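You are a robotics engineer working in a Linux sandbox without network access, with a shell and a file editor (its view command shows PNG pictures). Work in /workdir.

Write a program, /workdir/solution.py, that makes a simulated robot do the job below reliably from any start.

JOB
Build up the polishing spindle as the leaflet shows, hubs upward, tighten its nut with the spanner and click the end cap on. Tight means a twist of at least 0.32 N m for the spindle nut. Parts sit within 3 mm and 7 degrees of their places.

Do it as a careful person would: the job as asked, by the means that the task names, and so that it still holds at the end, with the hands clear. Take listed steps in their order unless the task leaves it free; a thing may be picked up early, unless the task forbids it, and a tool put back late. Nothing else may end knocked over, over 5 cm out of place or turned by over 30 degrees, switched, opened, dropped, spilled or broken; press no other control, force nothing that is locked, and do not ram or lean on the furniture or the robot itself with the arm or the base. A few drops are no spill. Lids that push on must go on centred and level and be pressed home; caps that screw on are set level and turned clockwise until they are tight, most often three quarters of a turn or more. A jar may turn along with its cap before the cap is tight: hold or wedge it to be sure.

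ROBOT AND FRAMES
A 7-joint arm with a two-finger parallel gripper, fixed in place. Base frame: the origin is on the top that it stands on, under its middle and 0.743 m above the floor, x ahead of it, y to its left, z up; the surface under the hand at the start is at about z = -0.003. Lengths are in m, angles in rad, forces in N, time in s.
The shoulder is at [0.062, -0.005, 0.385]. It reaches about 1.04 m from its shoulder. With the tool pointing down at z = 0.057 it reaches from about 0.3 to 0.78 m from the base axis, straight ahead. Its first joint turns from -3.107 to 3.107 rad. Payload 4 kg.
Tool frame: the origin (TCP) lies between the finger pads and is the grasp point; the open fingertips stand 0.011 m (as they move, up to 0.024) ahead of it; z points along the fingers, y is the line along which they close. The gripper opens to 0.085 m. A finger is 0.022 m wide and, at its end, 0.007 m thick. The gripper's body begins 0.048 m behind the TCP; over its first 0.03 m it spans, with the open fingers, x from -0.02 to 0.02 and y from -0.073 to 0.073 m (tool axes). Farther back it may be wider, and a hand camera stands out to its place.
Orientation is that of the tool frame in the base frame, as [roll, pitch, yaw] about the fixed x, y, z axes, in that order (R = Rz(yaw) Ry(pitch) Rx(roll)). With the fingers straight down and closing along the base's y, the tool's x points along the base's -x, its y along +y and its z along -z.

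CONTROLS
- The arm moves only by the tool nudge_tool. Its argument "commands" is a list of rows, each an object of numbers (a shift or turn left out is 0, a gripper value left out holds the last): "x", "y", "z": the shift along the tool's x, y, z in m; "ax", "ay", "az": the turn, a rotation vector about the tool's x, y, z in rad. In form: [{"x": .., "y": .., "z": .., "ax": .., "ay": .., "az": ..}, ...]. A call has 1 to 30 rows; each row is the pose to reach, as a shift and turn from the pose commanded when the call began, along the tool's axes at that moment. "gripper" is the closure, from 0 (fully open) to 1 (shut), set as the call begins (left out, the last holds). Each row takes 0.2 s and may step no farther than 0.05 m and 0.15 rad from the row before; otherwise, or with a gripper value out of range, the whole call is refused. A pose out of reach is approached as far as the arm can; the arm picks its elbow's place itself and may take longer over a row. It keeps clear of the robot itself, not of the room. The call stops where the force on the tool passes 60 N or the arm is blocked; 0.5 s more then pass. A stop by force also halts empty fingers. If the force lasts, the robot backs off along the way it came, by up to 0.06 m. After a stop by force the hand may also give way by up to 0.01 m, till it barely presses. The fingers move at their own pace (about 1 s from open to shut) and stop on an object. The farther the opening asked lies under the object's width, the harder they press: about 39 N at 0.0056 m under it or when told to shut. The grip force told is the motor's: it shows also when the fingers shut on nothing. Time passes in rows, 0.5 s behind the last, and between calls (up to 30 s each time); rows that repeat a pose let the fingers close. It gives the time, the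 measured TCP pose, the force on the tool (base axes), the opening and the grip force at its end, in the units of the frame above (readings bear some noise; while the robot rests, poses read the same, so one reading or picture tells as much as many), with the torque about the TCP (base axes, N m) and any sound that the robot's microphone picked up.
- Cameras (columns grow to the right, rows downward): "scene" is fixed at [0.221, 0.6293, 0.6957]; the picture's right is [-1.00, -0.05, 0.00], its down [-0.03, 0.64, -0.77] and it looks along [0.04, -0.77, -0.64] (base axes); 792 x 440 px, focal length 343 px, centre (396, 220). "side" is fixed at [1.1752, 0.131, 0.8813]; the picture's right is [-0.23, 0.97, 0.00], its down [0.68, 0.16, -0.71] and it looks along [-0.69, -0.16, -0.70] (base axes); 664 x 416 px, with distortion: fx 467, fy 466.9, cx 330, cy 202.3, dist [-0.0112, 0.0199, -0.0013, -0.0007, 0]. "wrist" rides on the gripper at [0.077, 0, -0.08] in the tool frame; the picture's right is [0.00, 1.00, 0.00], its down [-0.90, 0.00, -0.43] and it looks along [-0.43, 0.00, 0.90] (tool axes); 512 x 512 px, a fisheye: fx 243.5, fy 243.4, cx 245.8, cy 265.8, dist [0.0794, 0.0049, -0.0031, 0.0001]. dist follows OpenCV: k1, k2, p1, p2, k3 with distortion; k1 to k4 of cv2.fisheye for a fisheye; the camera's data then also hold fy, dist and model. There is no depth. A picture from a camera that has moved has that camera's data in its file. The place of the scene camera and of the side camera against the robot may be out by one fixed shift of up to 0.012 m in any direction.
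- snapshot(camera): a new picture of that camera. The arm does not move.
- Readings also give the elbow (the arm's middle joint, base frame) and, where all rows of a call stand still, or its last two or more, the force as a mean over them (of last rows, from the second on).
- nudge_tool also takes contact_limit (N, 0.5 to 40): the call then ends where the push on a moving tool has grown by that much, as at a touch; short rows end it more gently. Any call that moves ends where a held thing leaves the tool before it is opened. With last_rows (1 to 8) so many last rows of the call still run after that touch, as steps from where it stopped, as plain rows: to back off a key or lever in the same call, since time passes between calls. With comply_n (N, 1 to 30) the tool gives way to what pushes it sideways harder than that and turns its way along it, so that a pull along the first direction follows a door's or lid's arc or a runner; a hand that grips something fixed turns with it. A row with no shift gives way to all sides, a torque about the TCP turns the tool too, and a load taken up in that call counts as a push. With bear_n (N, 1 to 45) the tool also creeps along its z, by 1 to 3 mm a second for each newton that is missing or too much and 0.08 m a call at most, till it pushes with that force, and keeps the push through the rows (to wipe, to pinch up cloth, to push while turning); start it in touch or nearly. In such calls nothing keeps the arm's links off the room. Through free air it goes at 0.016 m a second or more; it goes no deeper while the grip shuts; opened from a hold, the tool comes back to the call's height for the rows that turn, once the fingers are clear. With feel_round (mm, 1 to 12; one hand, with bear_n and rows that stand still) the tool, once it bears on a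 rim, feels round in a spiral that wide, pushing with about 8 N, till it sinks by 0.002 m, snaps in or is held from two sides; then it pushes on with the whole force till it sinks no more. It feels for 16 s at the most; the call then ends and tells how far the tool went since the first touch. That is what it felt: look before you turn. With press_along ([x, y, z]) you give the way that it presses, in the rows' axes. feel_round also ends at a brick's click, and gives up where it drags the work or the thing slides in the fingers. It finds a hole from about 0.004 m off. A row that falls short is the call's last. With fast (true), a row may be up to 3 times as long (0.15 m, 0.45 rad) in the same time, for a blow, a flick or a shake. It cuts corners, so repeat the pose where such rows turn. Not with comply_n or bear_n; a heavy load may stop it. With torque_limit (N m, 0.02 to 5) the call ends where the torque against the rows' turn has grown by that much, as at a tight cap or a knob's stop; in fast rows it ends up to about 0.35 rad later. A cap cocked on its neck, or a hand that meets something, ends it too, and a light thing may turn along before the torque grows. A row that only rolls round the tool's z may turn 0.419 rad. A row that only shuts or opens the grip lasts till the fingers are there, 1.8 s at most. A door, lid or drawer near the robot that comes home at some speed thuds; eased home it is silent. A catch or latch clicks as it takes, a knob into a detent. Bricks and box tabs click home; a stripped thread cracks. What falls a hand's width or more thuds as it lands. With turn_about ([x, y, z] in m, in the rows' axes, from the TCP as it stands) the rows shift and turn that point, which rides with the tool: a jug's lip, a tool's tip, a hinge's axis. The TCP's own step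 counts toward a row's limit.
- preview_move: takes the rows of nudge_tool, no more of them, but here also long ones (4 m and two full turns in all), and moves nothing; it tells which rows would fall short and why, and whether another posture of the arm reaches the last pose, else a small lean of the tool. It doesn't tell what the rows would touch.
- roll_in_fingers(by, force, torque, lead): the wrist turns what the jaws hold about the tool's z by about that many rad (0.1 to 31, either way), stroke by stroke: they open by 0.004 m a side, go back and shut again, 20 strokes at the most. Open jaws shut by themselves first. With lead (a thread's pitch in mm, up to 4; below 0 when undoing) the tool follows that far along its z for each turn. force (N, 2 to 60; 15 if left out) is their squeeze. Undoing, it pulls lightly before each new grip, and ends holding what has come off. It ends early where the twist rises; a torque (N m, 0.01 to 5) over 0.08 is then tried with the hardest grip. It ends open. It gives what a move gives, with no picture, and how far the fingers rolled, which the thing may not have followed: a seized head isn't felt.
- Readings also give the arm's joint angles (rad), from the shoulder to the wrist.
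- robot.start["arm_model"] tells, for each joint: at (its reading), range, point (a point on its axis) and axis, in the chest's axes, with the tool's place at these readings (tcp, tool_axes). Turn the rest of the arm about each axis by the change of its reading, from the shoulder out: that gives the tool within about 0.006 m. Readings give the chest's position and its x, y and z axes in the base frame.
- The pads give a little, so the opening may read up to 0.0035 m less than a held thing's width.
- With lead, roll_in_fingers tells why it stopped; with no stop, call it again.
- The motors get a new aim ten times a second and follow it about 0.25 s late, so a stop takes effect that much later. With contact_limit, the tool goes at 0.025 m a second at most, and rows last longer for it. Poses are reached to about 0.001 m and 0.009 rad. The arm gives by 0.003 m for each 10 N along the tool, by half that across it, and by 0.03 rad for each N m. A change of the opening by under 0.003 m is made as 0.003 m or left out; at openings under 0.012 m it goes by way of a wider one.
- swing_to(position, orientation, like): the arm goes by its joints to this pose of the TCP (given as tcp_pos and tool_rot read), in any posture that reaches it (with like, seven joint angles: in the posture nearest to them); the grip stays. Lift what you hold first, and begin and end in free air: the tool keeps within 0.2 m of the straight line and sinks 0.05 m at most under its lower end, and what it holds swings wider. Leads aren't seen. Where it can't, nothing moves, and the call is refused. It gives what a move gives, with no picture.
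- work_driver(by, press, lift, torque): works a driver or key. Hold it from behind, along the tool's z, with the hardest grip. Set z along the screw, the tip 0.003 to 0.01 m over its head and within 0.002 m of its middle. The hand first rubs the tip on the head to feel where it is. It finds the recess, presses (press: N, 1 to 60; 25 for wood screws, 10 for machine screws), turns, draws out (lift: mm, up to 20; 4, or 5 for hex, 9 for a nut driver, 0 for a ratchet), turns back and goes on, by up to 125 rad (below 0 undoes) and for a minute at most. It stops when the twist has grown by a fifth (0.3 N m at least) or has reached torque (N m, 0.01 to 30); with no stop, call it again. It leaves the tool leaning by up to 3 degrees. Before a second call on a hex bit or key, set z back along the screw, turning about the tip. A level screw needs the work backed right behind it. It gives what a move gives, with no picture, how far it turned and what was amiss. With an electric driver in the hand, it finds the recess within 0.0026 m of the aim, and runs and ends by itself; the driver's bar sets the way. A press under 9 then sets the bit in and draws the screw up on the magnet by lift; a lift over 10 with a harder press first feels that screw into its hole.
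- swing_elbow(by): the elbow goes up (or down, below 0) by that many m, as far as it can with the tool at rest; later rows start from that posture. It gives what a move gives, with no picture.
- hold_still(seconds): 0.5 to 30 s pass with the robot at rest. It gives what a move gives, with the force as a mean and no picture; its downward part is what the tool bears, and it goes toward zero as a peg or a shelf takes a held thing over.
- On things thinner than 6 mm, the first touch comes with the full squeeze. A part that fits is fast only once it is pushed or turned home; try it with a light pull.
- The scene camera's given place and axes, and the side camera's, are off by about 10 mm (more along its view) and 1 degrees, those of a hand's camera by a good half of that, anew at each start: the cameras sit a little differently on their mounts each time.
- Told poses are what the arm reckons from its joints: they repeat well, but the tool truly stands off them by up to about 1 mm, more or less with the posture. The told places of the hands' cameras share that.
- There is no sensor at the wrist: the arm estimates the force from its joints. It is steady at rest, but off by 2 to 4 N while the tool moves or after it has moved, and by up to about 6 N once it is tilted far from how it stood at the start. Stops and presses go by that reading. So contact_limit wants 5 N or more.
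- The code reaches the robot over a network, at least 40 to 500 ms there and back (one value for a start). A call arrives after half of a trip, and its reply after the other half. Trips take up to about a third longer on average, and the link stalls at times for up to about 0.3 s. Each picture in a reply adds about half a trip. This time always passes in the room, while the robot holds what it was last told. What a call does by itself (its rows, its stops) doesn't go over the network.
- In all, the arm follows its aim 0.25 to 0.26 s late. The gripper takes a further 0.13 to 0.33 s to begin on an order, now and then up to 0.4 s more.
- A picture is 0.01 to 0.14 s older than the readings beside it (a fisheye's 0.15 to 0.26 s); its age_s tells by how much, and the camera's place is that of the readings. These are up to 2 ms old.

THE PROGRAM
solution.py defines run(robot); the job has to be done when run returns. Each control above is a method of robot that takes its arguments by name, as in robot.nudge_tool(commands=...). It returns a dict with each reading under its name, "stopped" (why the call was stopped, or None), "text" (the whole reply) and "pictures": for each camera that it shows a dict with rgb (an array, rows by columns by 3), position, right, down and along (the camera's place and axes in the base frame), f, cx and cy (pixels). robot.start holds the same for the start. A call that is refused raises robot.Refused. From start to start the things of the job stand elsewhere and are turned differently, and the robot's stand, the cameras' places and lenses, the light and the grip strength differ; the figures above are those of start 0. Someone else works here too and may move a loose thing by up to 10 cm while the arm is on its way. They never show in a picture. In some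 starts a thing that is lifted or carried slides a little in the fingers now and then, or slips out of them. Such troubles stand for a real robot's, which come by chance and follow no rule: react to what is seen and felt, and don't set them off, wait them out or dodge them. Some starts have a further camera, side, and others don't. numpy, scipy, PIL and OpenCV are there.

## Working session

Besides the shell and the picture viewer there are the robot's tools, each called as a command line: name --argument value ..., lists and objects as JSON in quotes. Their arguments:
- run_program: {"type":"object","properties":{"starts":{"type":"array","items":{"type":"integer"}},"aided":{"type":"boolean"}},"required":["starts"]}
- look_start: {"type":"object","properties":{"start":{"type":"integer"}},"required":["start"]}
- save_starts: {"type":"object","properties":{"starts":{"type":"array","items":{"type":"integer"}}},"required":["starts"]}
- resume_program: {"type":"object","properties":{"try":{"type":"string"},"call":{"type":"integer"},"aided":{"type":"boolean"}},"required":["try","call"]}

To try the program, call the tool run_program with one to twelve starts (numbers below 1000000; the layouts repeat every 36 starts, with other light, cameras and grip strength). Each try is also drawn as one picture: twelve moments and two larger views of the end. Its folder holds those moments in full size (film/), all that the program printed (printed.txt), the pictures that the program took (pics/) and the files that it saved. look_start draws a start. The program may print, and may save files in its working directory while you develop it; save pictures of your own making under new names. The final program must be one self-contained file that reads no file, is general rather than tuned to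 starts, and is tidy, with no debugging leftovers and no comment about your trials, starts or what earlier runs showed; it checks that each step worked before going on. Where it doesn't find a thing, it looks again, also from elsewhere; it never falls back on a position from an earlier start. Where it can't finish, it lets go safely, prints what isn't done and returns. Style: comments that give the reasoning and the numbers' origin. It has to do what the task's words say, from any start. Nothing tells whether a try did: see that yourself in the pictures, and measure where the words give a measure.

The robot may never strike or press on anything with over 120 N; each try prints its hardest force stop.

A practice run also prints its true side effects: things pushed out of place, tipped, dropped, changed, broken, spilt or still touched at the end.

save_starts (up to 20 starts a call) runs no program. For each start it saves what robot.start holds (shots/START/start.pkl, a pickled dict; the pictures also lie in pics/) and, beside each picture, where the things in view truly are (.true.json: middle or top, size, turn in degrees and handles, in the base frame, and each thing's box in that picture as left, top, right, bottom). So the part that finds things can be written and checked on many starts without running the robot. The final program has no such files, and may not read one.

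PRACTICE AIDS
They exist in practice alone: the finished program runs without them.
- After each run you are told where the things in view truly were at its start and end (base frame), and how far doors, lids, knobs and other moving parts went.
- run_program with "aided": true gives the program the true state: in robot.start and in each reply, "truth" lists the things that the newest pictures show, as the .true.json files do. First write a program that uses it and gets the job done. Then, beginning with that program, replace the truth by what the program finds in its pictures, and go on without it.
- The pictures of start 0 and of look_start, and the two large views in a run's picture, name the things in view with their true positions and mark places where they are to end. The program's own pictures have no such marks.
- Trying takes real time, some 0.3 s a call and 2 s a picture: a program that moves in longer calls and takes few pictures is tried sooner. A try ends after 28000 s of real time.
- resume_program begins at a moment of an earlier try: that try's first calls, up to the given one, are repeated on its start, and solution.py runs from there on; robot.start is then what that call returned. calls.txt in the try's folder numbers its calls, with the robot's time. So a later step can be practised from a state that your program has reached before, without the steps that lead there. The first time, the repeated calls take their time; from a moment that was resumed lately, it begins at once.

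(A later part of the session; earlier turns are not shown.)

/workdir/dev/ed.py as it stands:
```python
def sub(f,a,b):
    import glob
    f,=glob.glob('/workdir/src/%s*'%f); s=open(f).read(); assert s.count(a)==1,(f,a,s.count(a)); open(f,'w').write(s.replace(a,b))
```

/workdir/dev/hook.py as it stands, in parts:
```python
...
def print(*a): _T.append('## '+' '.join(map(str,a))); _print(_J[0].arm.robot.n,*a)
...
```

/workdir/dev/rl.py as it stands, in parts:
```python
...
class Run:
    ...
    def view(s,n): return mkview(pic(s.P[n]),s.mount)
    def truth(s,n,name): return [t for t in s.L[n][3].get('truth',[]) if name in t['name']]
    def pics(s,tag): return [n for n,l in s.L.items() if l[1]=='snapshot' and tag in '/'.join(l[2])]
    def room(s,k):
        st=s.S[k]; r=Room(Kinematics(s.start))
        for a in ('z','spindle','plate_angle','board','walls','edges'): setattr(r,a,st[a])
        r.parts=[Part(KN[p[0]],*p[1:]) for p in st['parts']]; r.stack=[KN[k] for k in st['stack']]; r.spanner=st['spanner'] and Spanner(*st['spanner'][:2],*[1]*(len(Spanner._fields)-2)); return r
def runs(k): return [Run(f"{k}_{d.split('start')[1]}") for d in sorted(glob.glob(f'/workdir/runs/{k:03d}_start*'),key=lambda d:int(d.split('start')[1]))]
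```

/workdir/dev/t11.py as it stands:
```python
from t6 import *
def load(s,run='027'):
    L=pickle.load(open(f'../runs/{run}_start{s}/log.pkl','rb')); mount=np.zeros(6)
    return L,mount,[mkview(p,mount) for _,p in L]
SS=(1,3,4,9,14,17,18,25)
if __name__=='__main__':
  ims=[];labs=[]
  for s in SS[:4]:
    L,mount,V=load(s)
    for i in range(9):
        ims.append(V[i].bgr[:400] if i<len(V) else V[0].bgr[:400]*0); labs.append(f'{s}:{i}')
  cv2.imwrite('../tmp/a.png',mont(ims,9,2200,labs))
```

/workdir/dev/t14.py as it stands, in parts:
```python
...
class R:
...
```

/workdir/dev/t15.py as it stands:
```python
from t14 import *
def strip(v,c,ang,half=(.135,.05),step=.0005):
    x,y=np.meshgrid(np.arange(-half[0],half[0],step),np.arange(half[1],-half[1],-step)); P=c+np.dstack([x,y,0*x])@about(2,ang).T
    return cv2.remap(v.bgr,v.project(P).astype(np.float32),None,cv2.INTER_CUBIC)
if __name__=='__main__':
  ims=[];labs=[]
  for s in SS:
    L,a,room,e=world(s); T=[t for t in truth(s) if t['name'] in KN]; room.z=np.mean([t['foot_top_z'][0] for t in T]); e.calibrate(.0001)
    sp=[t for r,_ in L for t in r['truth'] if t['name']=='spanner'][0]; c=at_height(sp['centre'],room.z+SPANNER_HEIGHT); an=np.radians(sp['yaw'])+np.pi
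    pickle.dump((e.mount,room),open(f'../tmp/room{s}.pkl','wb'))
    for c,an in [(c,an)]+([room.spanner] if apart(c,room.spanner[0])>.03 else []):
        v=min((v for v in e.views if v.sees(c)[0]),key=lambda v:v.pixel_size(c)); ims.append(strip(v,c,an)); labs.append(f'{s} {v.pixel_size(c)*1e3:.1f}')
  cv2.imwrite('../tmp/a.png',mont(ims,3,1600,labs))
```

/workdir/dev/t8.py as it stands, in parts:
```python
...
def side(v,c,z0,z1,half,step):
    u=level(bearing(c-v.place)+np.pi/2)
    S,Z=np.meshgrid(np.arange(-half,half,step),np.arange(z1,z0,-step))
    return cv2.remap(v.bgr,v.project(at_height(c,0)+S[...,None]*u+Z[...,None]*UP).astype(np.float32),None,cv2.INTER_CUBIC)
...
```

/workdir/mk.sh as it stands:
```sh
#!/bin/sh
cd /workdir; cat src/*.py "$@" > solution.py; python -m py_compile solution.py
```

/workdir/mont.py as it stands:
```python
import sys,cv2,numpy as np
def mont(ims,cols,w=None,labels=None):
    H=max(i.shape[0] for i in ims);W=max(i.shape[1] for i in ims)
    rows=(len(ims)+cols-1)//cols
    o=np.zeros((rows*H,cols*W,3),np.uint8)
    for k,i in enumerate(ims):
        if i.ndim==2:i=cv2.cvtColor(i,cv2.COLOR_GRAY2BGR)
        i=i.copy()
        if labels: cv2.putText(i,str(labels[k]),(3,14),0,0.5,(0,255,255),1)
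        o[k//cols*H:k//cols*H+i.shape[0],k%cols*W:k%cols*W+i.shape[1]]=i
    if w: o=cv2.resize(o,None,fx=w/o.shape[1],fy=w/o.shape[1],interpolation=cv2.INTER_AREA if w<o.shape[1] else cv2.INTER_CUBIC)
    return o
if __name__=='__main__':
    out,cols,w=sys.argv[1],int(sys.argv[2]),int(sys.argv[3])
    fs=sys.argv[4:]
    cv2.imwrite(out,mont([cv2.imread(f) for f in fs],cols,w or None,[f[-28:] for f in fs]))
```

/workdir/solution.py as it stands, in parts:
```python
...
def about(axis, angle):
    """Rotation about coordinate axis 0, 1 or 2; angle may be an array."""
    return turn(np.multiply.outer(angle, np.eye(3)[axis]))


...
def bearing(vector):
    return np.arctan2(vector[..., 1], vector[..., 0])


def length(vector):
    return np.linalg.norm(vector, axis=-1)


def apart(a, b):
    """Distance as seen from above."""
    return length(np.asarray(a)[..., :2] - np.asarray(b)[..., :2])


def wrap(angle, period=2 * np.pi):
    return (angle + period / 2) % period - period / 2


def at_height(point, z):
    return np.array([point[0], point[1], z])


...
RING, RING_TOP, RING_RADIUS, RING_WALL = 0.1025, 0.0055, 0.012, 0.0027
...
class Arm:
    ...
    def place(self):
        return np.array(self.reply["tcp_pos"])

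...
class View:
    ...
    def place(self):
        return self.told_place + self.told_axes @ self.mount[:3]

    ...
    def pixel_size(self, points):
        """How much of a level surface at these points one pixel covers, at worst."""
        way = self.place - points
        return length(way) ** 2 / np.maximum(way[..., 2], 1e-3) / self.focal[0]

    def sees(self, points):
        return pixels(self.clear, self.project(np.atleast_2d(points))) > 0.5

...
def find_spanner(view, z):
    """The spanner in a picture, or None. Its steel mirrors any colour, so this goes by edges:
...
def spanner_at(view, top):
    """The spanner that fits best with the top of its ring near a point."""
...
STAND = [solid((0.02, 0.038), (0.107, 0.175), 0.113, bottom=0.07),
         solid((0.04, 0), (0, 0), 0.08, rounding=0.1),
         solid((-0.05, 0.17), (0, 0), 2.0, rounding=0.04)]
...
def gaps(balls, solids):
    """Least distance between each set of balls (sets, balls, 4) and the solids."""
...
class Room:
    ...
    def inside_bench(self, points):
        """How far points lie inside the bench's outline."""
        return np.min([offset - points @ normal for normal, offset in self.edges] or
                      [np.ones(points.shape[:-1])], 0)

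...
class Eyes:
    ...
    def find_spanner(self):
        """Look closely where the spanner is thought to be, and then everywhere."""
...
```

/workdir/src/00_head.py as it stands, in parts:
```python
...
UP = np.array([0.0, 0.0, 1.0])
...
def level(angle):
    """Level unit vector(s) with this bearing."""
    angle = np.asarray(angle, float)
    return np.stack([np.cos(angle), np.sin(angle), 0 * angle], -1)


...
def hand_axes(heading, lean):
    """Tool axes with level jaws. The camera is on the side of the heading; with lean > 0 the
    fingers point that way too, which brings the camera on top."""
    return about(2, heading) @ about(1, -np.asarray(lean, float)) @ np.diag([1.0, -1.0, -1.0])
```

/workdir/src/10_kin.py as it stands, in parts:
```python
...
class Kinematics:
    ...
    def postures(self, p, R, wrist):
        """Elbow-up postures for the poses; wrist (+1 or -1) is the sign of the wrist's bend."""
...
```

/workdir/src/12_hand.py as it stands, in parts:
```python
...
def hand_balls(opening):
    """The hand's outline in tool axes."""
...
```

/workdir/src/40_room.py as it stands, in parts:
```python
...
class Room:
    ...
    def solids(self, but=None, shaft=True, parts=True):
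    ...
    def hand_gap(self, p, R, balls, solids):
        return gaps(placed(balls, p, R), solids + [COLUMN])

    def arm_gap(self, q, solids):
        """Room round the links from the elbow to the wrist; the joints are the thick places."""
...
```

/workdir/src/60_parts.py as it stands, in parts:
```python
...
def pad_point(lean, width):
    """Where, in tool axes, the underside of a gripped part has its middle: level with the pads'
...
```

```bash
cd /workdir; cat src/60*; cat tr.py pm.py dev/ed.py dev/rl.py
```

```text
# ---------------------------------------------------------------- handling the parts

HEADINGS = np.radians(np.arange(0, 360, 10))
# A part is led down the whole shaft, which clears the camera from a lean of 0.87 on.
# Beyond 1.05 the back of the hand would meet the bench.
THREADING_LEANS = (0.92, 1.0)
ANY_LEANS = (-0.25, 0.0, 0.3, 0.6, 0.85, 1.0)
ROOMY = 0.004       # the least room for the hand that covers the errors of sight and arm

# offset is the middle of the part's underside, in tool axes.
Held = namedtuple("Held", "kind offset lean")


def pad_point(lean, width):
    """Where, in tool axes, the underside of a gripped part has its middle: level with the pads'
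    lowest corner, and centred in the width that they have 5 mm above it."""
    t, h = np.maximum(np.abs(lean), 1e-6), 0.005
    front = np.minimum(h / np.tan(t), 0.022 * np.cos(t) - (h - 0.022 * np.sin(t)) * np.tan(t))
    ahead = (front - h * np.tan(t)) / 2
    return np.stack([np.where(lean < 0, -1, 1) * (ahead * np.cos(t) - 0.011), 0 * t,
                     fingertip(width) + ahead * np.sin(t)], -1)


class Fitter:
    """Takes parts from the bench to the spindle."""

    def __init__(self, arm, room, eyes):
        self.arm, self.room, self.eyes = arm, room, eyes
        self.held = None

    def back_off(self, distance=0.06):
        self.arm.shift(-distance * self.arm.aim_axes[:, 2])

    def point_at(self, spot, shaft=True):
        """Bring the shut fingertips straight down to 25 mm over a spot."""
        arm, room = self.arm, self.room
        R = hand_axes(HEADINGS, 0 * HEADINGS)
        p = np.tile(spot + fingertip(0) * UP, (len(R), 1))
        arm.jaws(0)
        plan = travel(arm, room, room.plans(arm.joints, [(p + 0.025 * UP, R), (p, R)], hand_balls(0), room.solids(shaft=shaft)))
        arm.line(p[0] + 0.025 * UP, R[plan.index])

    def feel_bench(self):
        """Sight gives the bench's height to 3 mm, a light touch to 0.5 mm."""
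        arm, room = self.arm, self.room
        self.point_at(room.random.choice(room.free_spots(room.spindle)[:5]))
        missed = arm.shift(-0.035 * UP, step=0.002, contact_limit=6)
        z = arm.place[2] - fingertip(0)
        self.back_off()
        if missed or abs(z - room.z) > 0.006:
            self.eyes.note(self.eyes.picture())
            raise Trouble("the fingers did not meet the bench where it was seen")
        room.z = z

    # -------- picking up

    def grips(self, part, leans):
        """Plans for gripping a part, and the places, axes, leans and ways out that they index."""
        kind = part.kind
        headings = part.angle + np.pi / 2 + np.arange(6) * np.pi / 3 if kind is NUT else HEADINGS
        headings, leans = (a.ravel() for a in np.meshgrid(headings, leans))
        R = hand_axes(headings, leans)
        floor = part.place + (kind.rim_height if kind in WHEELS else 0) * UP
        p = floor - np.einsum("nij,nj->ni", R, pad_point(leans, 2 * kind.radius))
        out = 0.03 * (UP - R[:, :, 2])
        plans = self.room.plans(self.arm.joints, [(p + share * out, R) for share in (1, 0.3, 0.02)],
                                hand_balls(2 * kind.radius + 0.011), self.room.solids(part))
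        return plans, list(zip(p, R, leans, out))

    def pick(self, part, leans):
        arm, room, eyes, kind = self.arm, self.room, self.eyes, part.kind
        width = 2 * kind.radius
        plans, choices = self.grips(part, leans)
        arm.jaws(width + 0.011)
        p, R, lean, out = choices[travel(arm, room, plans).index]

        # It may have been moved meanwhile, or have been mistaken from afar.
        view = eyes.picture()
        eyes.note(view)
        there = [other for other in room.parts if other.kind is kind and apart(other.place, part.place) < kind.radius]
        match, _ = match_part(view, kind, part.place + kind.height * UP, 0.006)
        if not there or quality(match) < 0.4:
            room.parts = [other for other in room.parts if other is not part]
            raise Trouble(f"the {kind.name} is not where it was seen")
        place = there[0].place = at_height(view.on_level(match.pixel, room.z + kind.height), room.z)
        p = p + place - at_height(p + R @ pad_point(lean, width), room.z)
        if room.hand_gap(p[None] + 0.001 * UP, R[None], hand_balls(arm.opening), room.solids(there[0]))[0] < 0:
            raise Trouble(f"something lies in the way to the {kind.name}")

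        # The fingertips find the floor by touch and close 1 mm above it; they advance as they close.
        arm.line(p + 0.3 * out, R)
        if arm.line(p + 0.012 * UP, step=0.005, contact_limit=8):
            arm.line(p - 0.008 * UP, step=0.0025, contact_limit=6)
        rise = arm.place[2] - p[2] + (fingertip(width) - fingertip(arm.opening)) * np.cos(lean)
        if -0.004 < rise < 0.016:       # after a fall, it may lie with one edge on something
            arm.line(p + (rise + 0.001) * UP, R)
            arm.jaws(width - 0.01)
        if not -0.0045 < arm.opening - width < 0.002:
            arm.jaws(width + 0.011)
            arm.line(p + out, R)
            room.parts.remove(there[0])
            eyes.note(eyes.picture())
            raise Trouble(f"the fingers did not get hold of the {kind.name}")
        room.parts.remove(there[0])
        self.held = Held(kind, (place + max(rise, 0) * UP - arm.place) @ R * [1, 0, 1], lean)
        arm.through([(arm.aim + 0.012 * UP, R), (arm.aim + out / 2, R), (p + out, R)])

    def candidates(self, kind):
        """The parts of a kind that lie on the bench, looking for them if need be."""
        room = self.room

        def known(least):
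            return [part for part in room.parts if part.kind is kind and part.score > least]

        if not known(SURE):
            for _ in self.eyes.sweep([part.place for part in room.parts if part.score <= SURE]):
                if known(SURE):
                    break
        if not known(0):
            raise Trouble(f"no {kind.name} is to be seen")
        return known(SURE) or known(0)

    def take(self, kind, leans):
        """Get a part of this kind into the hand, at one of these leans."""
        # The far ones go first, before the stack has grown into the arm's way.
        parts = sorted(self.candidates(kind), key=lambda part: -apart(part.place, self.arm.kin.shoulder))
        for part in parts:
            if any(plan.gap > ROOMY for plan in self.grips(part, leans)[0][:5]):
                return self.pick(part, leans)
        # None has room for that grip: carry one to a bare place with any grip.
        part = max(parts, key=lambda part: max([plan.gap for plan in self.grips(part, ANY_LEANS)[0]], default=0))
        self.pick(part, ANY_LEANS)
        return self.pick(self.set_down(), leans)

    # -------- carrying

    def carry(self, above, down_to, shaft):
        """Bring the part's underside to a point, from where there is room to lower it to a height
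        and to back off. Then look whether it has slid, and make up for that."""
        arm, room, (kind, offset, lean) = self.arm, self.room, self.held
        R = hand_axes(HEADINGS, lean + 0 * HEADINGS)
        top, low = above - R @ offset, at_height(above, down_to) - R @ offset
        poses = [(p, R) for p in (top, (top + low) / 2, low, low - 0.06 * R[:, :, 2])]
        rim = offset + circle(max(kind.rim - 0.01, 0), 12, 0.01)[0] @ R[0]
        plans = room.plans(arm.joints, poses, hand_balls(2 * kind.radius + 0.012), room.solids(shaft=shaft))
        index = travel(arm, room, plans, np.column_stack([rim, np.full(12, 0.01)])).index
        arm.line(top[index], R[index])

        view = self.eyes.picture()
        expected = arm.place + arm.axes @ offset + kind.height * UP
        match, _ = match_part(view, kind, expected, 0.008)
        if quality(match) > 0.45 and lean > 0.5:      # with less lean the pads hide too much of it
            slide = (view.on_level(match.pixel, expected[2]) - expected) @ R[index] * [1, 0, 1]
            self.held = self.held._replace(offset=offset + slide)

    @property
    def underside(self):
        return self.arm.place + self.arm.axes @ self.held.offset

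    def lead(self, point, R, **options):
        """Move the part's underside straight to a point."""
        return self.arm.line(point - R @ self.held.offset, R, **options)

    def let_go(self):
        self.arm.jaws(2 * self.held.kind.radius + 0.012)
        self.held = None
        self.back_off()

    def set_down(self):
        """Put the part on a bare place of the bench."""
        room = self.room
        spot = room.free_spots(self.arm.place)[0]
        self.carry(spot + 0.04 * UP, room.z, True)
        self.lead(spot - 0.005 * UP, self.arm.aim_axes, step=0.003, contact_limit=7)
        room.parts.append(Part(self.held.kind, spot, bearing(self.arm.axes[:, 1]), SURE + 0.01, 0.003))
        self.let_go()
        return room.parts[-1]

    def lower_onto_spindle(self, seat):
        """Lead the part down over the tip until it stops; seat is the height where it should."""
        arm, room = self.arm, self.room
        tip = room.spindle + TIP * UP
        self.carry(tip + 0.02 * UP, seat, False)
        R = arm.aim_axes
        # If it stands on the tip or on the shaft's shoulder, try again a little to each side.
        for miss in np.vstack([np.zeros(3), circle(0.0015, 6)[0], circle(0.003, 10)[0]]):
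            self.lead(tip + miss + 0.005 * UP, R, rest=1)
            self.lead(at_height(tip + miss, seat - 0.006), R, step=0.01, contact_limit=10)
            for _ in range(3):
                if seat + 0.003 < self.underside[2] < tip[2] - 0.005:     # it rubs: give way sideways
                    self.lead(at_height(self.underside, seat - 0.006), R, step=0.01, contact_limit=14, comply_n=4)
            if self.underside[2] < max(seat + 0.004, room.z + THREAD_TOP - 0.006):
                break
            self.lead(at_height(self.underside, tip[2] + 0.005), R, step=0.006)
        else:
            raise Trouble(f"the {self.held.kind.name} does not go over the spindle's tip")
        # The shaft has pushed the part toward where its axis truly is.
        room.spindle = room.spindle + 0.3 * at_height(self.underside - room.spindle, 0)

    # -------- the leaflet's steps

    def height_on_spindle(self, kind):
        """How far above its seat the top part is seen, if it is of this kind."""
        eyes, room = self.eyes, self.room
        height = eyes.top_of_stack(eyes.picture(), kind)
        for change in (0.5, -1.5):
            if height is None or height > 0.004:
                view = eyes.look(at_height(room.spindle, room.stack_top), 0.2, bearing(self.arm.axes[:, 0]) + change, 0.9)
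                height = eyes.top_of_stack(view, kind)
        return height

    def stack(self, kind):
        """Put the next part on the spindle."""
        room = self.room
        self.take(kind, THREADING_LEANS)
        try:
            self.lower_onto_spindle(room.stack_top)
            felt_home = abs(self.underside[2] - room.stack_top) < 0.003
        except Slipped:
            if apart(self.underside, room.spindle) > 0.005:
                raise
            felt_home = False       # it may have run down the shaft by itself
        self.let_go()
        if not felt_home and self.height_on_spindle(kind) is None:
            raise Slipped(f"the {kind.name} is not on the spindle")
        room.stack.append(kind)

    def run_nut_down(self):
        """Set the nut on the thread and roll it down with the fingers, leaving the rest to the spanner."""
        arm, room = self.arm, self.room
        self.take(NUT, [0.0])
        self.lower_onto_spindle(room.z + THREAD_TOP + 0.001)
        self.held = None
        for _ in range(6):      # it takes six turns, and a call does about two
            if arm.call("roll_in_fingers", by=31, lead=PITCH, torque=0.06)["stopped"]:
                break
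        arm.jaws(0.04)
        self.back_off()
        height = self.height_on_spindle(NUT)
        if height is None or height > 0.004:
            raise Trouble("the nut has not run down")
        room.stack.append(NUT)

    def set_cap(self):
        arm, room = self.arm, self.room
        self.take(CAP, [0.0])
        arm.snapped = False
        self.lower_onto_spindle(room.z + CAP_FOOT)
        self.let_go()
        room.stack.append(CAP)

    def press_cap(self):
        """Press on the cap's dome with the shut fingertips, harder and harder until it clicks."""
        arm = self.arm
        self.point_at(self.room.spindle + (CAP_FOOT + CAP.height) * UP, shaft=False)
        arm.shift(-0.035 * UP, step=0.002, contact_limit=8)
        for _ in range(14):
            if not arm.snapped and length(arm.force) < 48:      # push fits take 45 N at most
                arm.shift(-0.003 * UP, step=0.001, rest=2)
        self.back_off()
        if not arm.snapped:
            raise Trouble("no click was heard")


# tr.py run_start from to [name]
import sys,pickle,re
run,s=sys.argv[1].split('_'); d=f'/workdir/runs/{int(run):03d}_start{s}'; a,b=int(sys.argv[2]),int(sys.argv[3]); name=sys.argv[4] if len(sys.argv)>4 else None
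L={l[0]:l for l in pickle.load(open(d+'/log.pkl','rb'))['log']}; n=0; tw=[]
for line in open(d+'/trace.txt'):
    if line[0].isdigit(): n=int(line.split()[0])
    if a<=n<=b:
        line=line.rstrip().replace('np.float64','').replace('stopped in row','stop').replace(': the force on the tool chan','')
        if line.startswith('# twist'): tw.append(re.findall(r'-?[\d.]+',line)[0]); continue
        if 'stroke [' in line and tw: continue
        if tw: print('twists',*tw); tw=[]
        if 'PIC' in line and name: line+=' '+str([[t[k] for k in('centre','foot_top_z','tilt','yaw')] for t in L[n][3].get('truth',[]) if name in t['name']])
        print(re.sub(r'(\w+/)+(\w+/\w+)',r'\2',line)[:230])
import sys,cv2,glob,pickle
from mont import mont
def paths(r):
    run,s=r.split('_'); d,=glob.glob(f'/workdir/runs/{int(run):03d}_start{s}'); L=pickle.load(open(d+'/log.pkl','rb'))['log']
    F=sorted(glob.glob(d+'/pics/*_wrist.png'),key=lambda f:int(f.split('/')[-1].split('_')[0])); N=[l[0] for l in L if l[1]=='snapshot']
    return dict(zip([0]+N,F[:1]+F[len(F)-len(N):]))
if __name__=='__main__':
  cols,width=int(sys.argv[1]),int(sys.argv[2]); ims=[];labs=[]
  for a in sys.argv[3:]:
    r,ns=a.split(':'); P=paths(r)
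    for n in ns.split(','):
        ims.append(cv2.imread(P[int(n)])[:440]); labs.append(f"{r.split('_')[1]}:{n}")
  cv2.imwrite('/workdir/tmp/a.png',mont(ims,cols,width,labs))
def sub(f,a,b):
    import glob
    f,=glob.glob('/workdir/src/%s*'%f); s=open(f).read(); assert s.count(a)==1,(f,a,s.count(a)); open(f,'w').write(s.replace(a,b))
from t15 import *
from pm import paths
class Run:
    def __init__(s,r):
        run,n=r.split('_'); s.dir=f'/workdir/runs/{int(run):03d}_start{n}'; s.P=paths(r); D=pickle.load(open(s.dir+'/log.pkl','rb')); s.L={l[0]:l for l in D['log']}; s.S=D['states']; s.start=D['start']; s.mount=s.S[-1]['mount']; s.z=s.S[-1]['z']; s.name=r
    def view(s,n): return mkview(pic(s.P[n]),s.mount)
    def truth(s,n,name): return [t for t in s.L[n][3].get('truth',[]) if name in t['name']]
    def pics(s,tag): return [n for n,l in s.L.items() if l[1]=='snapshot' and tag in '/'.join(l[2])]
    def room(s,k):
        st=s.S[k]; r=Room(Kinematics(s.start))
        for a in ('z','spindle','plate_angle','board','walls','edges'): setattr(r,a,st[a])
        r.parts=[Part(KN[p[0]],*p[1:]) for p in st['parts']]; r.stack=[KN[k] for k in st['stack']]; r.spanner=st['spanner'] and Spanner(*st['spanner'][:2],*[1]*(len(Spanner._fields)-2)); return r
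def runs(k): return [Run(f"{k}_{d.split('start')[1]}") for d in sorted(glob.glob(f'/workdir/runs/{k:03d}_start*'),key=lambda d:int(d.split('start')[1]))]
```

resume_program --try "030_start11" --call 397 --aided true

```text
start 11: the program ran to its end; ended at 1049 s after 61 calls; force stops 0; side effects: none; picture: runs/031_start11/film.png
truly, at the start (base frame, m): shaft collar middle [0.618, 0.48, 0.002], turned 44.0 degrees; flange middle [0.605, 0.344, 0.001], turned 18.0 degrees; felt wheel middle [0.785, 0.386, 0.01], turned 73.0 degrees; flange middle [0.337, 0.368, 0.001], turned -132.0 degrees; spacer middle [0.528, 0.434, 0.005], turned 111.0 degrees; flange middle [0.417, 0.406, 0.001], turned 113.0 degrees; brush wheel middle [0.653, 0.203, 0.01], turned 86.0 degrees; flange middle [0.385, 0.156, 0.001], turned -4.0 degrees; spacer middle [0.141, 0.188, 0.005], turned -97.0 degrees; flange middle [0.824, 0.239, 0.001], turned -115.0 degrees; mop wheel middle [0.265, 0.207, 0.01], turned -172.0 degrees; flange middle [0.431, 0.494, 0.001], turned -164.0 degrees; thrust washer middle [0.472, 0.173, 0.0], turned 153.0 degrees; spindle nut middle [0.226, 0.367, 0.001], turned 170.0 degrees; end cap middle [0.359, 0.466, 0.006], turned -28.0 degrees
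truly, at the end (base frame, m): shaft collar middle [0.473, 0.323, 0.032], turned 78.0 degrees; flange middle [0.473, 0.323, 0.08], turned 24.0 degrees; felt wheel middle [0.473, 0.323, 0.061], turned 43.0 degrees; flange middle [0.474, 0.323, 0.17], turned -128.0 degrees; spacer middle [0.473, 0.323, 0.093], turned 91.0 degrees; flange middle [0.473, 0.323, 0.143], turned 118.0 degrees; brush wheel middle [0.473, 0.323, 0.125], turned 105.0 degrees; flange middle [0.474, 0.323, 0.207], turned -15.0 degrees; spacer middle [0.474, 0.323, 0.157], turned -164.0 degrees; flange middle [0.474, 0.323, 0.043], turned -116.0 degrees; mop wheel middle [0.474, 0.323, 0.189], turned 129.0 degrees; flange middle [0.473, 0.323, 0.106], turned 156.0 degrees; thrust washer middle [0.474, 0.323, 0.216], turned 170.0 degrees; spindle nut middle [0.473, 0.323, 0.225], turned -158.0 degrees; end cap middle [0.359, 0.466, 0.006], turned -28.0 degrees; leaflet middle [0.729, -0.003, 0.129], turned 180.0 degrees
32 Trying to tighten the nut and put the spanner back: there is no clear way for the arm.
37 Trying to tighten the nut and put the spanner back: there is no clear way for the arm.
42 Trying to tighten the nut and put the spanner back: there is no clear way for the arm.
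47 Trying to tighten the nut and put the spanner back: there is no clear way for the arm.
52 Trying to tighten the nut and put the spanner back: there is no clear way for the arm.
57 Trying to tighten the nut and put the spanner back: there is no clear way for the arm.
61 left 1
```

```bash
cd /workdir; python tr.py 31_11 0 40 spanner; cat dev/rl.py | tail -12; cat dev/t15.py | head -30
```

```text
2 PIC _job []
# __init__ None
3 947 look/jaws [474.3 321.3 306.8] F[1 0 -1] o84.9
# OTHER POSTURE [0.58 0.46 0.19 1.73 1.25 -0.06 -1.05] [0.525, 0.463, 0.115, 1.724, 1.082, -0.033, -0.859]
4 952 swing/swing_toward [694.4 297.8 404.9] F[1 1 0] o84.9
5 957 swing/swing_toward [209.1 172.9 310.0] F[-1 0 0] o84.9
6 959 swing/swing_toward [209.1 172.9 147.3] F[-0 0 0] o84.9
8 PIC look/picture [[[0.073, 0.234, 0.011], [0.005, 0.017], 2, -81.0]]
9 962 swing/swing_toward [207.6 170.0 147.6] F[-0 -0 -0] o84.9
11 PIC look/picture [[[0.073, 0.234, 0.011], [0.005, 0.017], 2, -81.0]]
12 967 swing/swing_toward [207.9 170.0 310.2] F[0 0 0] o84.9
13 972 swing/swing_toward [533.8 304.2 374.5] F[1 1 0] o84.9
14 975 swing/swing_toward [360.3 254.8 309.9] F[1 1 0] o84.9
15 977 swing/swing_toward [360.1 254.8 200.8] F[0 -0 0] o84.9
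17 PIC look/picture [[[0.073, 0.234, 0.011], [0.005, 0.017], 2, -81.0]]
18 982 swing/swing_toward [360.4 454.8 200.9] F[1 0 -0] o84.9
20 PIC look/picture [[[0.073, 0.234, 0.002], [-0.004, 0.008], 0, -81.0]]
21 986 swing/swing_toward [514.2 350.3 310.4] F[1 0 0] o84.9
22 989 swing/swing_toward [568.0 289.2 202.1] F[1 0 -1] o84.9
24 PIC look/picture []
25 997 swing/swing_toward [593.8 406.5 201.4] F[1 1 -0] o84.9
27 PIC look/picture []
28 1004 swing/swing_toward [376.2 298.5 310.0] F[0 -0 0] o84.9
29 1006 swing/swing_toward [273.3 233.1 200.8] F[0 -0 -1] o84.9
31 PIC look/picture [[[0.073, 0.234, 0.011], [0.005, 0.017], 2, -81.0]]
# find_spanner Spanner(middle=array([0.0725, 0.2347, 0.0106]), way=(1.7235126363444004), score=(0.3230047675202092))
32 1010 take/jaws [273.5 233.0 200.7] F[0 -0 -1] o36.3
## Trying to tighten the nut and put the spanner back: there is no clear way for the arm.
33 1011 look/jaws [273.5 233.0 200.7] F[0 -0 -1] o85.3
34 1013 swing/swing_toward [131.0 242.9 201.1] F[-0 0 -1] o85.3
36 PIC look/picture [[[0.073, 0.234, 0.011], [0.005, 0.017], 2, -81.0]]
# find_spanner Spanner(middle=array([0.0716, 0.2337, 0.0106]), way=(1.714785990084429), score=(0.30386416048712944))
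37 1017 take/jaws [131.6 242.7 200.8] F[-1 -0 -0] o35.7
## Trying to tighten the nut and put the spanner back: there is no clear way for the arm.
38 1019 look/jaws [131.6 242.7 200.8] F[-1 -0 -0] o84.9
39 1020 swing/swing_toward [131.1 238.6 200.7] F[0 1 -1] o84.9
from pm import paths
class Run:
    def __init__(s,r):
        run,n=r.split('_'); s.dir=f'/workdir/runs/{int(run):03d}_start{n}'; s.P=paths(r); D=pickle.load(open(s.dir+'/log.pkl','rb')); s.L={l[0]:l for l in D['log']}; s.S=D['states']; s.start=D['start']; s.mount=s.S[-1]['mount']; s.z=s.S[-1]['z']; s.name=r
    def view(s,n): return mkview(pic(s.P[n]),s.mount)
    def truth(s,n,name): return [t for t in s.L[n][3].get('truth',[]) if name in t['name']]
    def pics(s,tag): return [n for n,l in s.L.items() if l[1]=='snapshot' and tag in '/'.join(l[2])]
    def room(s,k):
        st=s.S[k]; r=Room(Kinematics(s.start))
        for a in ('z','spindle','plate_angle','board','walls','edges'): setattr(r,a,st[a])
        r.parts=[Part(KN[p[0]],*p[1:]) for p in st['parts']]; r.stack=[KN[k] for k in st['stack']]; r.spanner=st['spanner'] and Spanner(*st['spanner'][:2],*[1]*(len(Spanner._fields)-2)); return r
def runs(k): return [Run(f"{k}_{d.split('start')[1]}") for d in sorted(glob.glob(f'/workdir/runs/{k:03d}_start*'),key=lambda d:int(d.split('start')[1]))]
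from t14 import *
def strip(v,c,ang,half=(.135,.05),step=.0005):
    x,y=np.meshgrid(np.arange(-half[0],half[0],step),np.arange(half[1],-half[1],-step)); P=c+np.dstack([x,y,0*x])@about(2,ang).T
    return cv2.remap(v.bgr,v.project(P).astype(np.float32),None,cv2.INTER_CUBIC)
if __name__=='__main__':
  ims=[];labs=[]
  for s in SS:
    L,a,room,e=world(s); T=[t for t in truth(s) if t['name'] in KN]; room.z=np.mean([t['foot_top_z'][0] for t in T]); e.calibrate(.0001)
    sp=[t for r,_ in L for t in r['truth'] if t['name']=='spanner'][0]; c=at_height(sp['centre'],room.z+SPANNER_HEIGHT); an=np.radians(sp['yaw'])+np.pi
    pickle.dump((e.mount,room),open(f'../tmp/room{s}.pkl','wb'))
    for c,an in [(c,an)]+([room.spanner] if apart(c,room.spanner[0])>.03 else []):
        v=min((v for v in e.views if v.sees(c)[0]),key=lambda v:v.pixel_size(c)); ims.append(strip(v,c,an)); labs.append(f'{s} {v.pixel_size(c)*1e3:.1f}')
  cv2.imwrite('../tmp/a.png',mont(ims,3,1600,labs))
```

View /workdir/runs/031_start11/film.png

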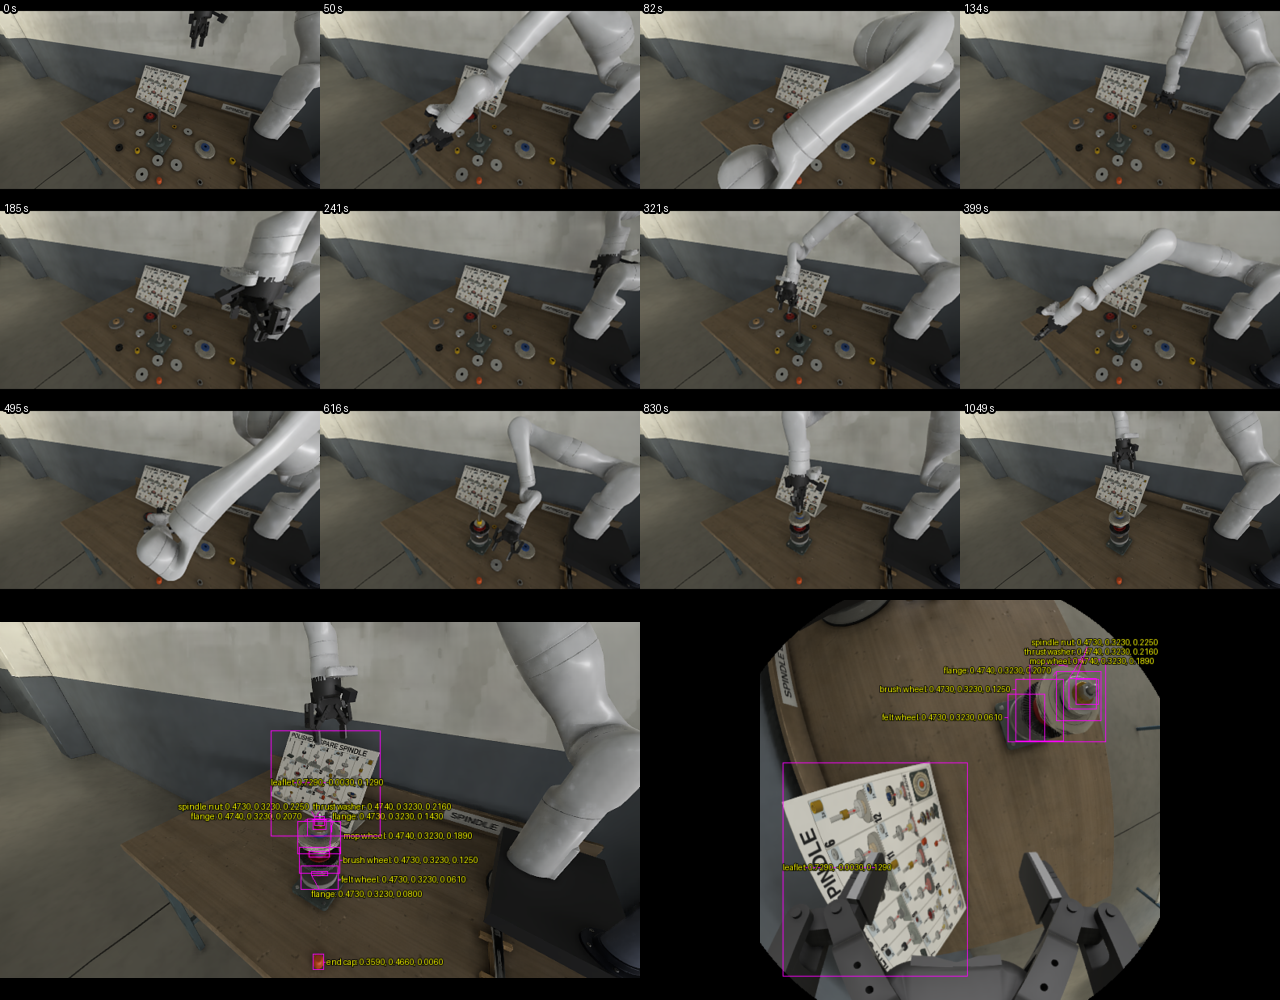

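```bash
cd /workdir; python pm.py 3 1536 31_11:8,11,17,31,36; cd dev; head -12 t14.py; cat > t40.py <<'E'
from rl import *
r=Run('31_11'); room=r.room(0); kin=room.kin; lying=room.spanner; print(lying)
for along in (-0.008,0.004,0.016,0.03,0.045):
  for lean in (0.3,.5,.7,.85,.95,1.05):
    leans=np.array([lean]); R=hand_axes(lying.way+np.pi+0*leans,leans); grip=lying.middle+np.outer([along],level(lying.way))
    p=grip-0.008*UP-np.einsum("nij,nj->ni",R,pad_point(leans,0.018)); out=0.02*UP-0.03*R[:,:,2]
    g=[room.hand_gap(p+s*out,R,hand_balls(.036),room.solids(lying))[0] for s in (1,.5,0)]
    ok=[[kin.postures(p+s*out,R,w)[1][0] for s in(1,0)] for w in (1,-1)]
    ag=[room.arm_gap(kin.postures(p,R,w)[0],room.solids(lying))[0] for w in (1,-1)]
    print(along,lean,np.round(g,3),np.array(ok).ravel()*1,np.round(ag,3),np.round(kin.postures(p,R,1)[0],2))
E
python t40.py
```

```text
from t11 import *
class R:
    def __init__(s,st): s.start=st
def world(s,run='027'):
    L,mount,V=load(s,run); a=Arm(R(L[0][0])); room=Room(a.kin); e=Eyes(a,room); e.mount=mount; e.views=V
    return L,a,room,e
if __name__=='__main__':
  ims=[]
  for s in SS:
    L,a,room,e=world(s); t0=time.time(); T=[t for t in truth(s) if t['name'] in KN]; room.z=np.mean([t['foot_top_z'][0] for t in T])
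    e.calibrate(.0001)
    sp=[t for r,_ in L for t in r['truth'] if t['name']=='spanner'][0]
Spanner(middle=array([0.0705, 0.233 , 0.0106]), way=np.float64(1.7016960206944713), score=1)
-0.008 0.3 [0.008 0.006 0.005] [0 0 0 0] [0.087 0.087] [[1.57 0.92 0.   2.27 0.15 0.25 3.12]]
-0.008 0.5 [0.012 0.015 0.013] [0 0 0 0] [0.101 0.1  ] [[ 1.59  0.99  0.    2.07  0.1   0.58 -3.12]]
-0.008 0.7 [0.017 0.023 0.021] [0 0 0 0] [0.118 0.118] [[ 1.6   1.1   0.    1.86  0.08  0.88 -3.12]]
-0.008 0.85 [0.021 0.027 0.027] [0 0 0 0] [0.131 0.131] [[ 1.61  1.2   0.    1.7   0.08  1.09 -3.12]]
-0.008 0.95 [0.024 0.029 0.032] [0 0 0 0] [0.14  0.139] [[ 1.62  1.27  0.    1.6   0.07  1.22 -3.12]]
-0.008 1.05 [0.027 0.031 0.036] [0 0 0 0] [0.124 0.124] [[ 1.62  1.35  0.    1.49  0.07  1.35 -3.12]]
0.004 0.3 [0.019 0.017 0.01 ] [0 0 0 0] [0.089 0.088] [[1.58 0.92 0.   2.23 0.13 0.29 3.14]]
0.004 0.5 [0.023 0.027 0.019] [0 0 0 0] [0.101 0.1  ] [[ 1.59  1.    0.    2.03  0.09  0.61 -3.12]]
0.004 0.7 [0.028 0.032 0.03 ] [0 0 0 0] [0.118 0.118] [[ 1.61  1.11  0.    1.82  0.08  0.91 -3.12]]
0.004 0.85 [0.032 0.035 0.038] [0 0 0 0] [0.132 0.132] [[ 1.61  1.21  0.    1.66  0.07  1.12 -3.11]]
0.004 0.95 [0.035 0.036 0.042] [0 0 0 0] [0.14 0.14] [[ 1.62  1.28  0.    1.55  0.07  1.26 -3.11]]
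0.004 1.05 [0.038 0.037 0.046] [0 0 0 0] [0.124 0.124] [[ 1.62  1.36  0.    1.44  0.07  1.39 -3.11]]
0.016 0.3 [0.031 0.029 0.01 ] [0 0 0 0] [0.088 0.088] [[ 1.58  0.92  0.    2.19  0.11  0.33 -3.13]]
0.016 0.5 [0.034 0.037 0.021] [0 0 0 0] [0.101 0.1  ] [[ 1.6   1.    0.    1.99  0.08  0.65 -3.11]]
0.016 0.7 [0.04  0.041 0.038] [0 0 0 0] [0.119 0.119] [[ 1.61  1.12  0.    1.78  0.07  0.95 -3.11]]
0.016 0.85 [0.044 0.043 0.049] [0 0 0 0] [0.133 0.133] [[ 1.62  1.22  0.    1.62  0.07  1.16 -3.11]]
0.016 0.95 [0.047 0.044 0.051] [0 0 0 0] [0.141 0.141] [[ 1.62  1.29  0.    1.51  0.07  1.29 -3.11]]
0.016 1.05 [0.049 0.046 0.052] [0 0 0 0] [0.124 0.124] [[ 1.62  1.37  0.    1.4   0.07  1.43 -3.11]]
0.03 0.3 [0.044 0.035 0.01 ] [0 0 0 0] [0.088 0.087] [[ 1.58  0.92  0.    2.15  0.09  0.37 -3.12]]
0.03 0.5 [0.048 0.049 0.027] [0 0 0 0] [0.101 0.101] [[ 1.6   1.01  0.    1.94  0.08  0.69 -3.11]]
0.03 0.7 [0.053 0.052 0.048] [0 0 0 0] [0.12 0.12] [[ 1.61  1.12  0.    1.73  0.07  0.99 -3.11]]
0.03 0.85 [0.058 0.054 0.059] [0 0 0 0] [0.134 0.134] [[ 1.62  1.23  0.    1.56  0.07  1.2  -3.11]]
0.03 0.95 [0.06  0.056 0.059] [0 0 0 0] [0.142 0.141] [[ 1.62  1.3   0.    1.45  0.07  1.34 -3.11]]
0.03 1.05 [0.063 0.057 0.059] [0 0 0 0] [0.124 0.124] [[ 1.62  1.38  0.    1.34  0.07  1.47 -3.11]]
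0.045 0.3 [0.059 0.039 0.015] [0 0 0 0] [0.087 0.087] [[ 1.59  0.93  0.    2.1   0.08  0.41 -3.11]]
0.045 0.5 [0.062 0.059 0.037] [0 0 0 0] [0.102 0.102] [[ 1.6   1.02  0.    1.89  0.07  0.73 -3.11]]
0.045 0.7 [0.068 0.065 0.061] [0 0 0 0] [0.121 0.121] [[ 1.62  1.14  0.    1.67  0.06  1.03 -3.11]]
0.045 0.85 [0.072 0.067 0.069] [0 0 0 0] [0.135 0.135] [[ 1.62  1.24  0.    1.51  0.06  1.24 -3.11]]
0.045 0.95 [0.075 0.069 0.069] [0 0 0 0] [0.143 0.143] [[ 1.62  1.32  0.    1.39  0.06  1.38 -3.11]]
0.045 1.05 [0.077 0.07  0.069] [0 0 0 0] [0.124 0.124] [[ 1.63  1.4   0.    1.27  0.06  1.52 -3.11]]
```

View /workdir/tmp/a.png

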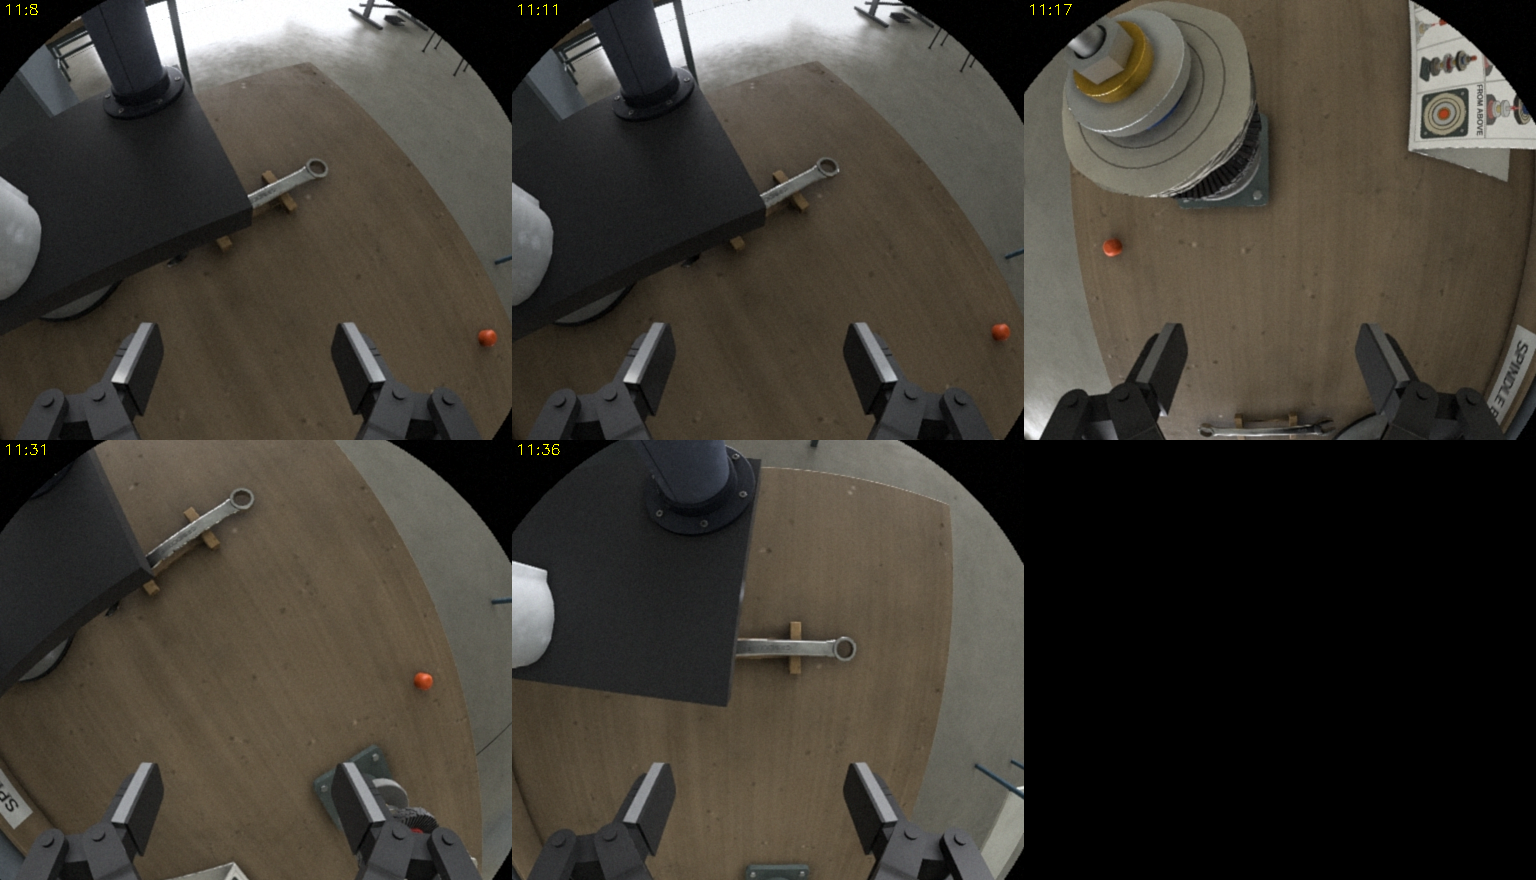

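```bash
cd /workdir/dev; cat > e1.py <<'E'
from ed import sub
sub('10','''    def postures(self, p, R, wrist):
        """Elbow-up postures for the poses; wrist (+1 or -1) is the sign of the wrist's bend."""
''','''    def postures(self, p, R, wrist, swivel):
        """Elbow-up postures for the poses. wrist (+1 or -1) is the sign of the wrist's bend, and
        swivel the upper arm's twist, which brings the elbow out to one side."""
''')
sub('10','''        q[:, 0] = bearing(reach)
        q[:, 3] = np.arccos(np.clip((length(reach) ** 2 - a * a - b * b) / (2 * a * b), -1, 0.999))
        q[:, 1] = (np.arctan2(length(reach[:, :2]), reach[:, 2])
                   - np.arctan2(b * np.sin(q[:, 3]), a + b * np.cos(q[:, 3])))
        forearm = about(2, q[:, 0]) @ about(1, q[:, 1] + q[:, 3])
''','''        q[:, 2] = swivel
        q[:, 3] = np.arccos(np.clip((length(reach) ** 2 - a * a - b * b) / (2 * a * b), -1, 0.999))
        bend = about(2, -swivel) @ about(1, q[:, 3])
        bent = a * UP + b * bend @ UP
        q[:, 1] = (np.arccos(np.clip(reach[:, 2] / np.hypot(bent[:, 0], bent[:, 2]), -1, 1))
                   - np.arctan2(bent[:, 0], bent[:, 2]))
        q[:, 0] = wrap(bearing(reach) - bearing(np.einsum("nij,nj->ni", about(1, q[:, 1]), bent)))
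        forearm = about(2, q[:, 0]) @ about(1, q[:, 1]) @ bend
''')
sub('40','''        index = np.tile(np.arange(len(poses[0][0])), 2)
        q, good = map(np.concatenate, zip(*(self.kin.postures(*poses[0], wrist) for wrist in (1, -1))))
''','''        index = np.tile(np.arange(len(poses[0][0])), 6)
        q, good = map(np.concatenate, zip(*(self.kin.postures(*poses[0], wrist, swivel)
                                            for wrist in (1, -1) for swivel in (0, 0.6, -0.6))))
''')
sub('40','''        hand = np.min([self.hand_gap(p[index], R[index], balls, solids) for p, R in poses], 0)
''','''        hand = np.min([self.hand_gap(p, R, balls, solids) for p, R in poses], 0)[index]
''')
sub('40','''                 + 0.3 * np.abs(chain[:, 0] - joints).max(1) + (cost + np.zeros(len(poses[0][0])))[index])
''','''                 + 2 * np.abs(chain[:, 0, 2]) + 0.3 * np.abs(chain[:, 0] - joints).max(1)
                 + (cost + np.zeros(len(poses[0][0])))[index])
''')
sub('40','''        sight = np.column_stack([np.linspace(top, view.place, 60), np.zeros(60)])
        return self.inside_bench(top) > -0.02 and gaps(sight[None], self.solids(parts=False))[0] > 0
''','''        return self.inside_bench(top) > -0.02 and in_sight(top, view.place[None], self.solids(parts=False))[0]
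''')
sub('40','''class Room:
''','''def in_sight(spot, cameras, solids, margin=0.0):
    """From which of these places a spot is seen, with a margin (rad) round the line of sight."""
    points = np.linspace(spot, cameras, 60, axis=1)
    return gaps(np.dstack([points, margin * length(points - spot)]), solids) > 0


class Room:
''')
sub('50','''        cost = np.abs(turns) + 2 * np.abs(leans - lean) + 3 * np.abs(scales - 1)
''','''        hidden = ~in_sight(spot, p + R @ self.camera, STAND, 0.35)
        cost = np.abs(turns) + 2 * np.abs(leans - lean) + 3 * np.abs(scales - 1) + 3 * hidden
''')
E
python e1.py; cd ..; ./mk.sh; cd dev; head -20 t11.py; cat > t41.py <<'E'
from rl import *
import solution as S
for r in runs(30)+runs(31):
    out=[]
    for n in r.pics('find_spanner')+r.pics('sweep'):
        t=r.truth(n,'spanner')
        if not t: continue
        v=r.view(n); c=np.array(t[0]['centre']); way=np.radians(t[0]['yaw'])+np.pi; ring=at_height(c+RING*level(way),r.z+.02)
        if not v.sees(ring)[0] or v.pixel_size(ring)>.003: continue
        s=find_spanner(v,r.z); s2=spanner_at(v,ring)
        out.append(f"{n}:{s.score if s else 0:.2f}/{s2.score:.2f}"+(f" e{apart(s.middle,c)*1e3:.0f}" if s else ''))
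    print(r.name,sorted(set(out)))
E
python t41.py
```

```text
from t6 import *
def load(s,run='027'):
    L=pickle.load(open(f'../runs/{run}_start{s}/log.pkl','rb')); mount=np.zeros(6)
    return L,mount,[mkview(p,mount) for _,p in L]
SS=(1,3,4,9,14,17,18,25)
if __name__=='__main__':
  ims=[];labs=[]
  for s in SS[:4]:
    L,mount,V=load(s)
    for i in range(9):
        ims.append(V[i].bgr[:400] if i<len(V) else V[0].bgr[:400]*0); labs.append(f'{s}:{i}')
  cv2.imwrite('../tmp/a.png',mont(ims,9,2200,labs))
30_0 ['336:0.33/0.33 e2', '370:0.40/0.43 e2', '385:0.44/0.38 e2', '46:0.45/0.43 e2']
30_2 ['174:0.33/0.33 e1', '358:0.49/0.51 e2', '43:0.48/0.49 e2']
30_4 ['370:0.40/0.43 e2', '48:0.40/0.41 e2']
30_5 ['373:0.51/0.51 e4', '389:0.39/0.41 e2', '405:0.39/0.37 e2', '421:0.40/0.38 e2', '437:0.35/0.38 e2', '464:0.38/0.36 e2', '48:0.43/0.42 e3']
30_6 ['339:0.48/0.48 e4', '414:0.47/0.48 e3', '431:0.40/0.41 e5', '43:0.45/0.47 e4', '444:0.00/0.20', '458:0.37/0.34 e5', '486:0.51/0.47 e2']
30_7 ['346:0.44/0.43 e1', '43:0.46/0.47 e2']
30_8 ['410:0.37/0.45 e1', '437:0.52/0.52 e1', '464:0.43/0.38 e1', '46:0.42/0.42 e1', '491:0.50/0.52 e1', '518:0.40/0.39 e1', '544:0.39/0.41 e1']
30_9 ['44:0.45/0.45 e2']
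30_10 ['213:0.33/0.33 e1', '351:0.40/0.42 e1', '44:0.40/0.38 e1']
30_11 ['407:0.40/0.40 e3', '423:0.29/0.28 e3', '434:0.29/0.29 e3', '448:0.00/0.08', '451:0.00/0.11', '471:0.29/0.31 e3', '484:0.00/0.08', '487:0.00/0.09', '506:0.00/0.10', '509:0.25/0.25 e1', '524:0.00/0.08', '527:0.00/0.10', '52:0.00/0.08', '535:0.27/0.28 e2', '69:0.00/0.22', '73:0.00/0.04', '89:0.28/0.29 e2']
30_14 ['305:0.00/0.07', '377:0.35/0.37 e1', '47:0.35/0.36 e2']
30_17 ['374:0.52/0.53 e2', '46:0.49/0.50 e1']
31_11 ['11:0.00/0.07', '31:0.32/0.32 e1', '36:0.30/0.30 e1', '41:0.32/0.33 e2', '46:0.28/0.29 e3', '51:0.29/0.30 e3', '56:0.26/0.27 e3', '8:0.00/0.07']
```

```bash
cd /workdir; ./mk.sh dev/hook.py dev/_res.py
```

```text
(no output)
```

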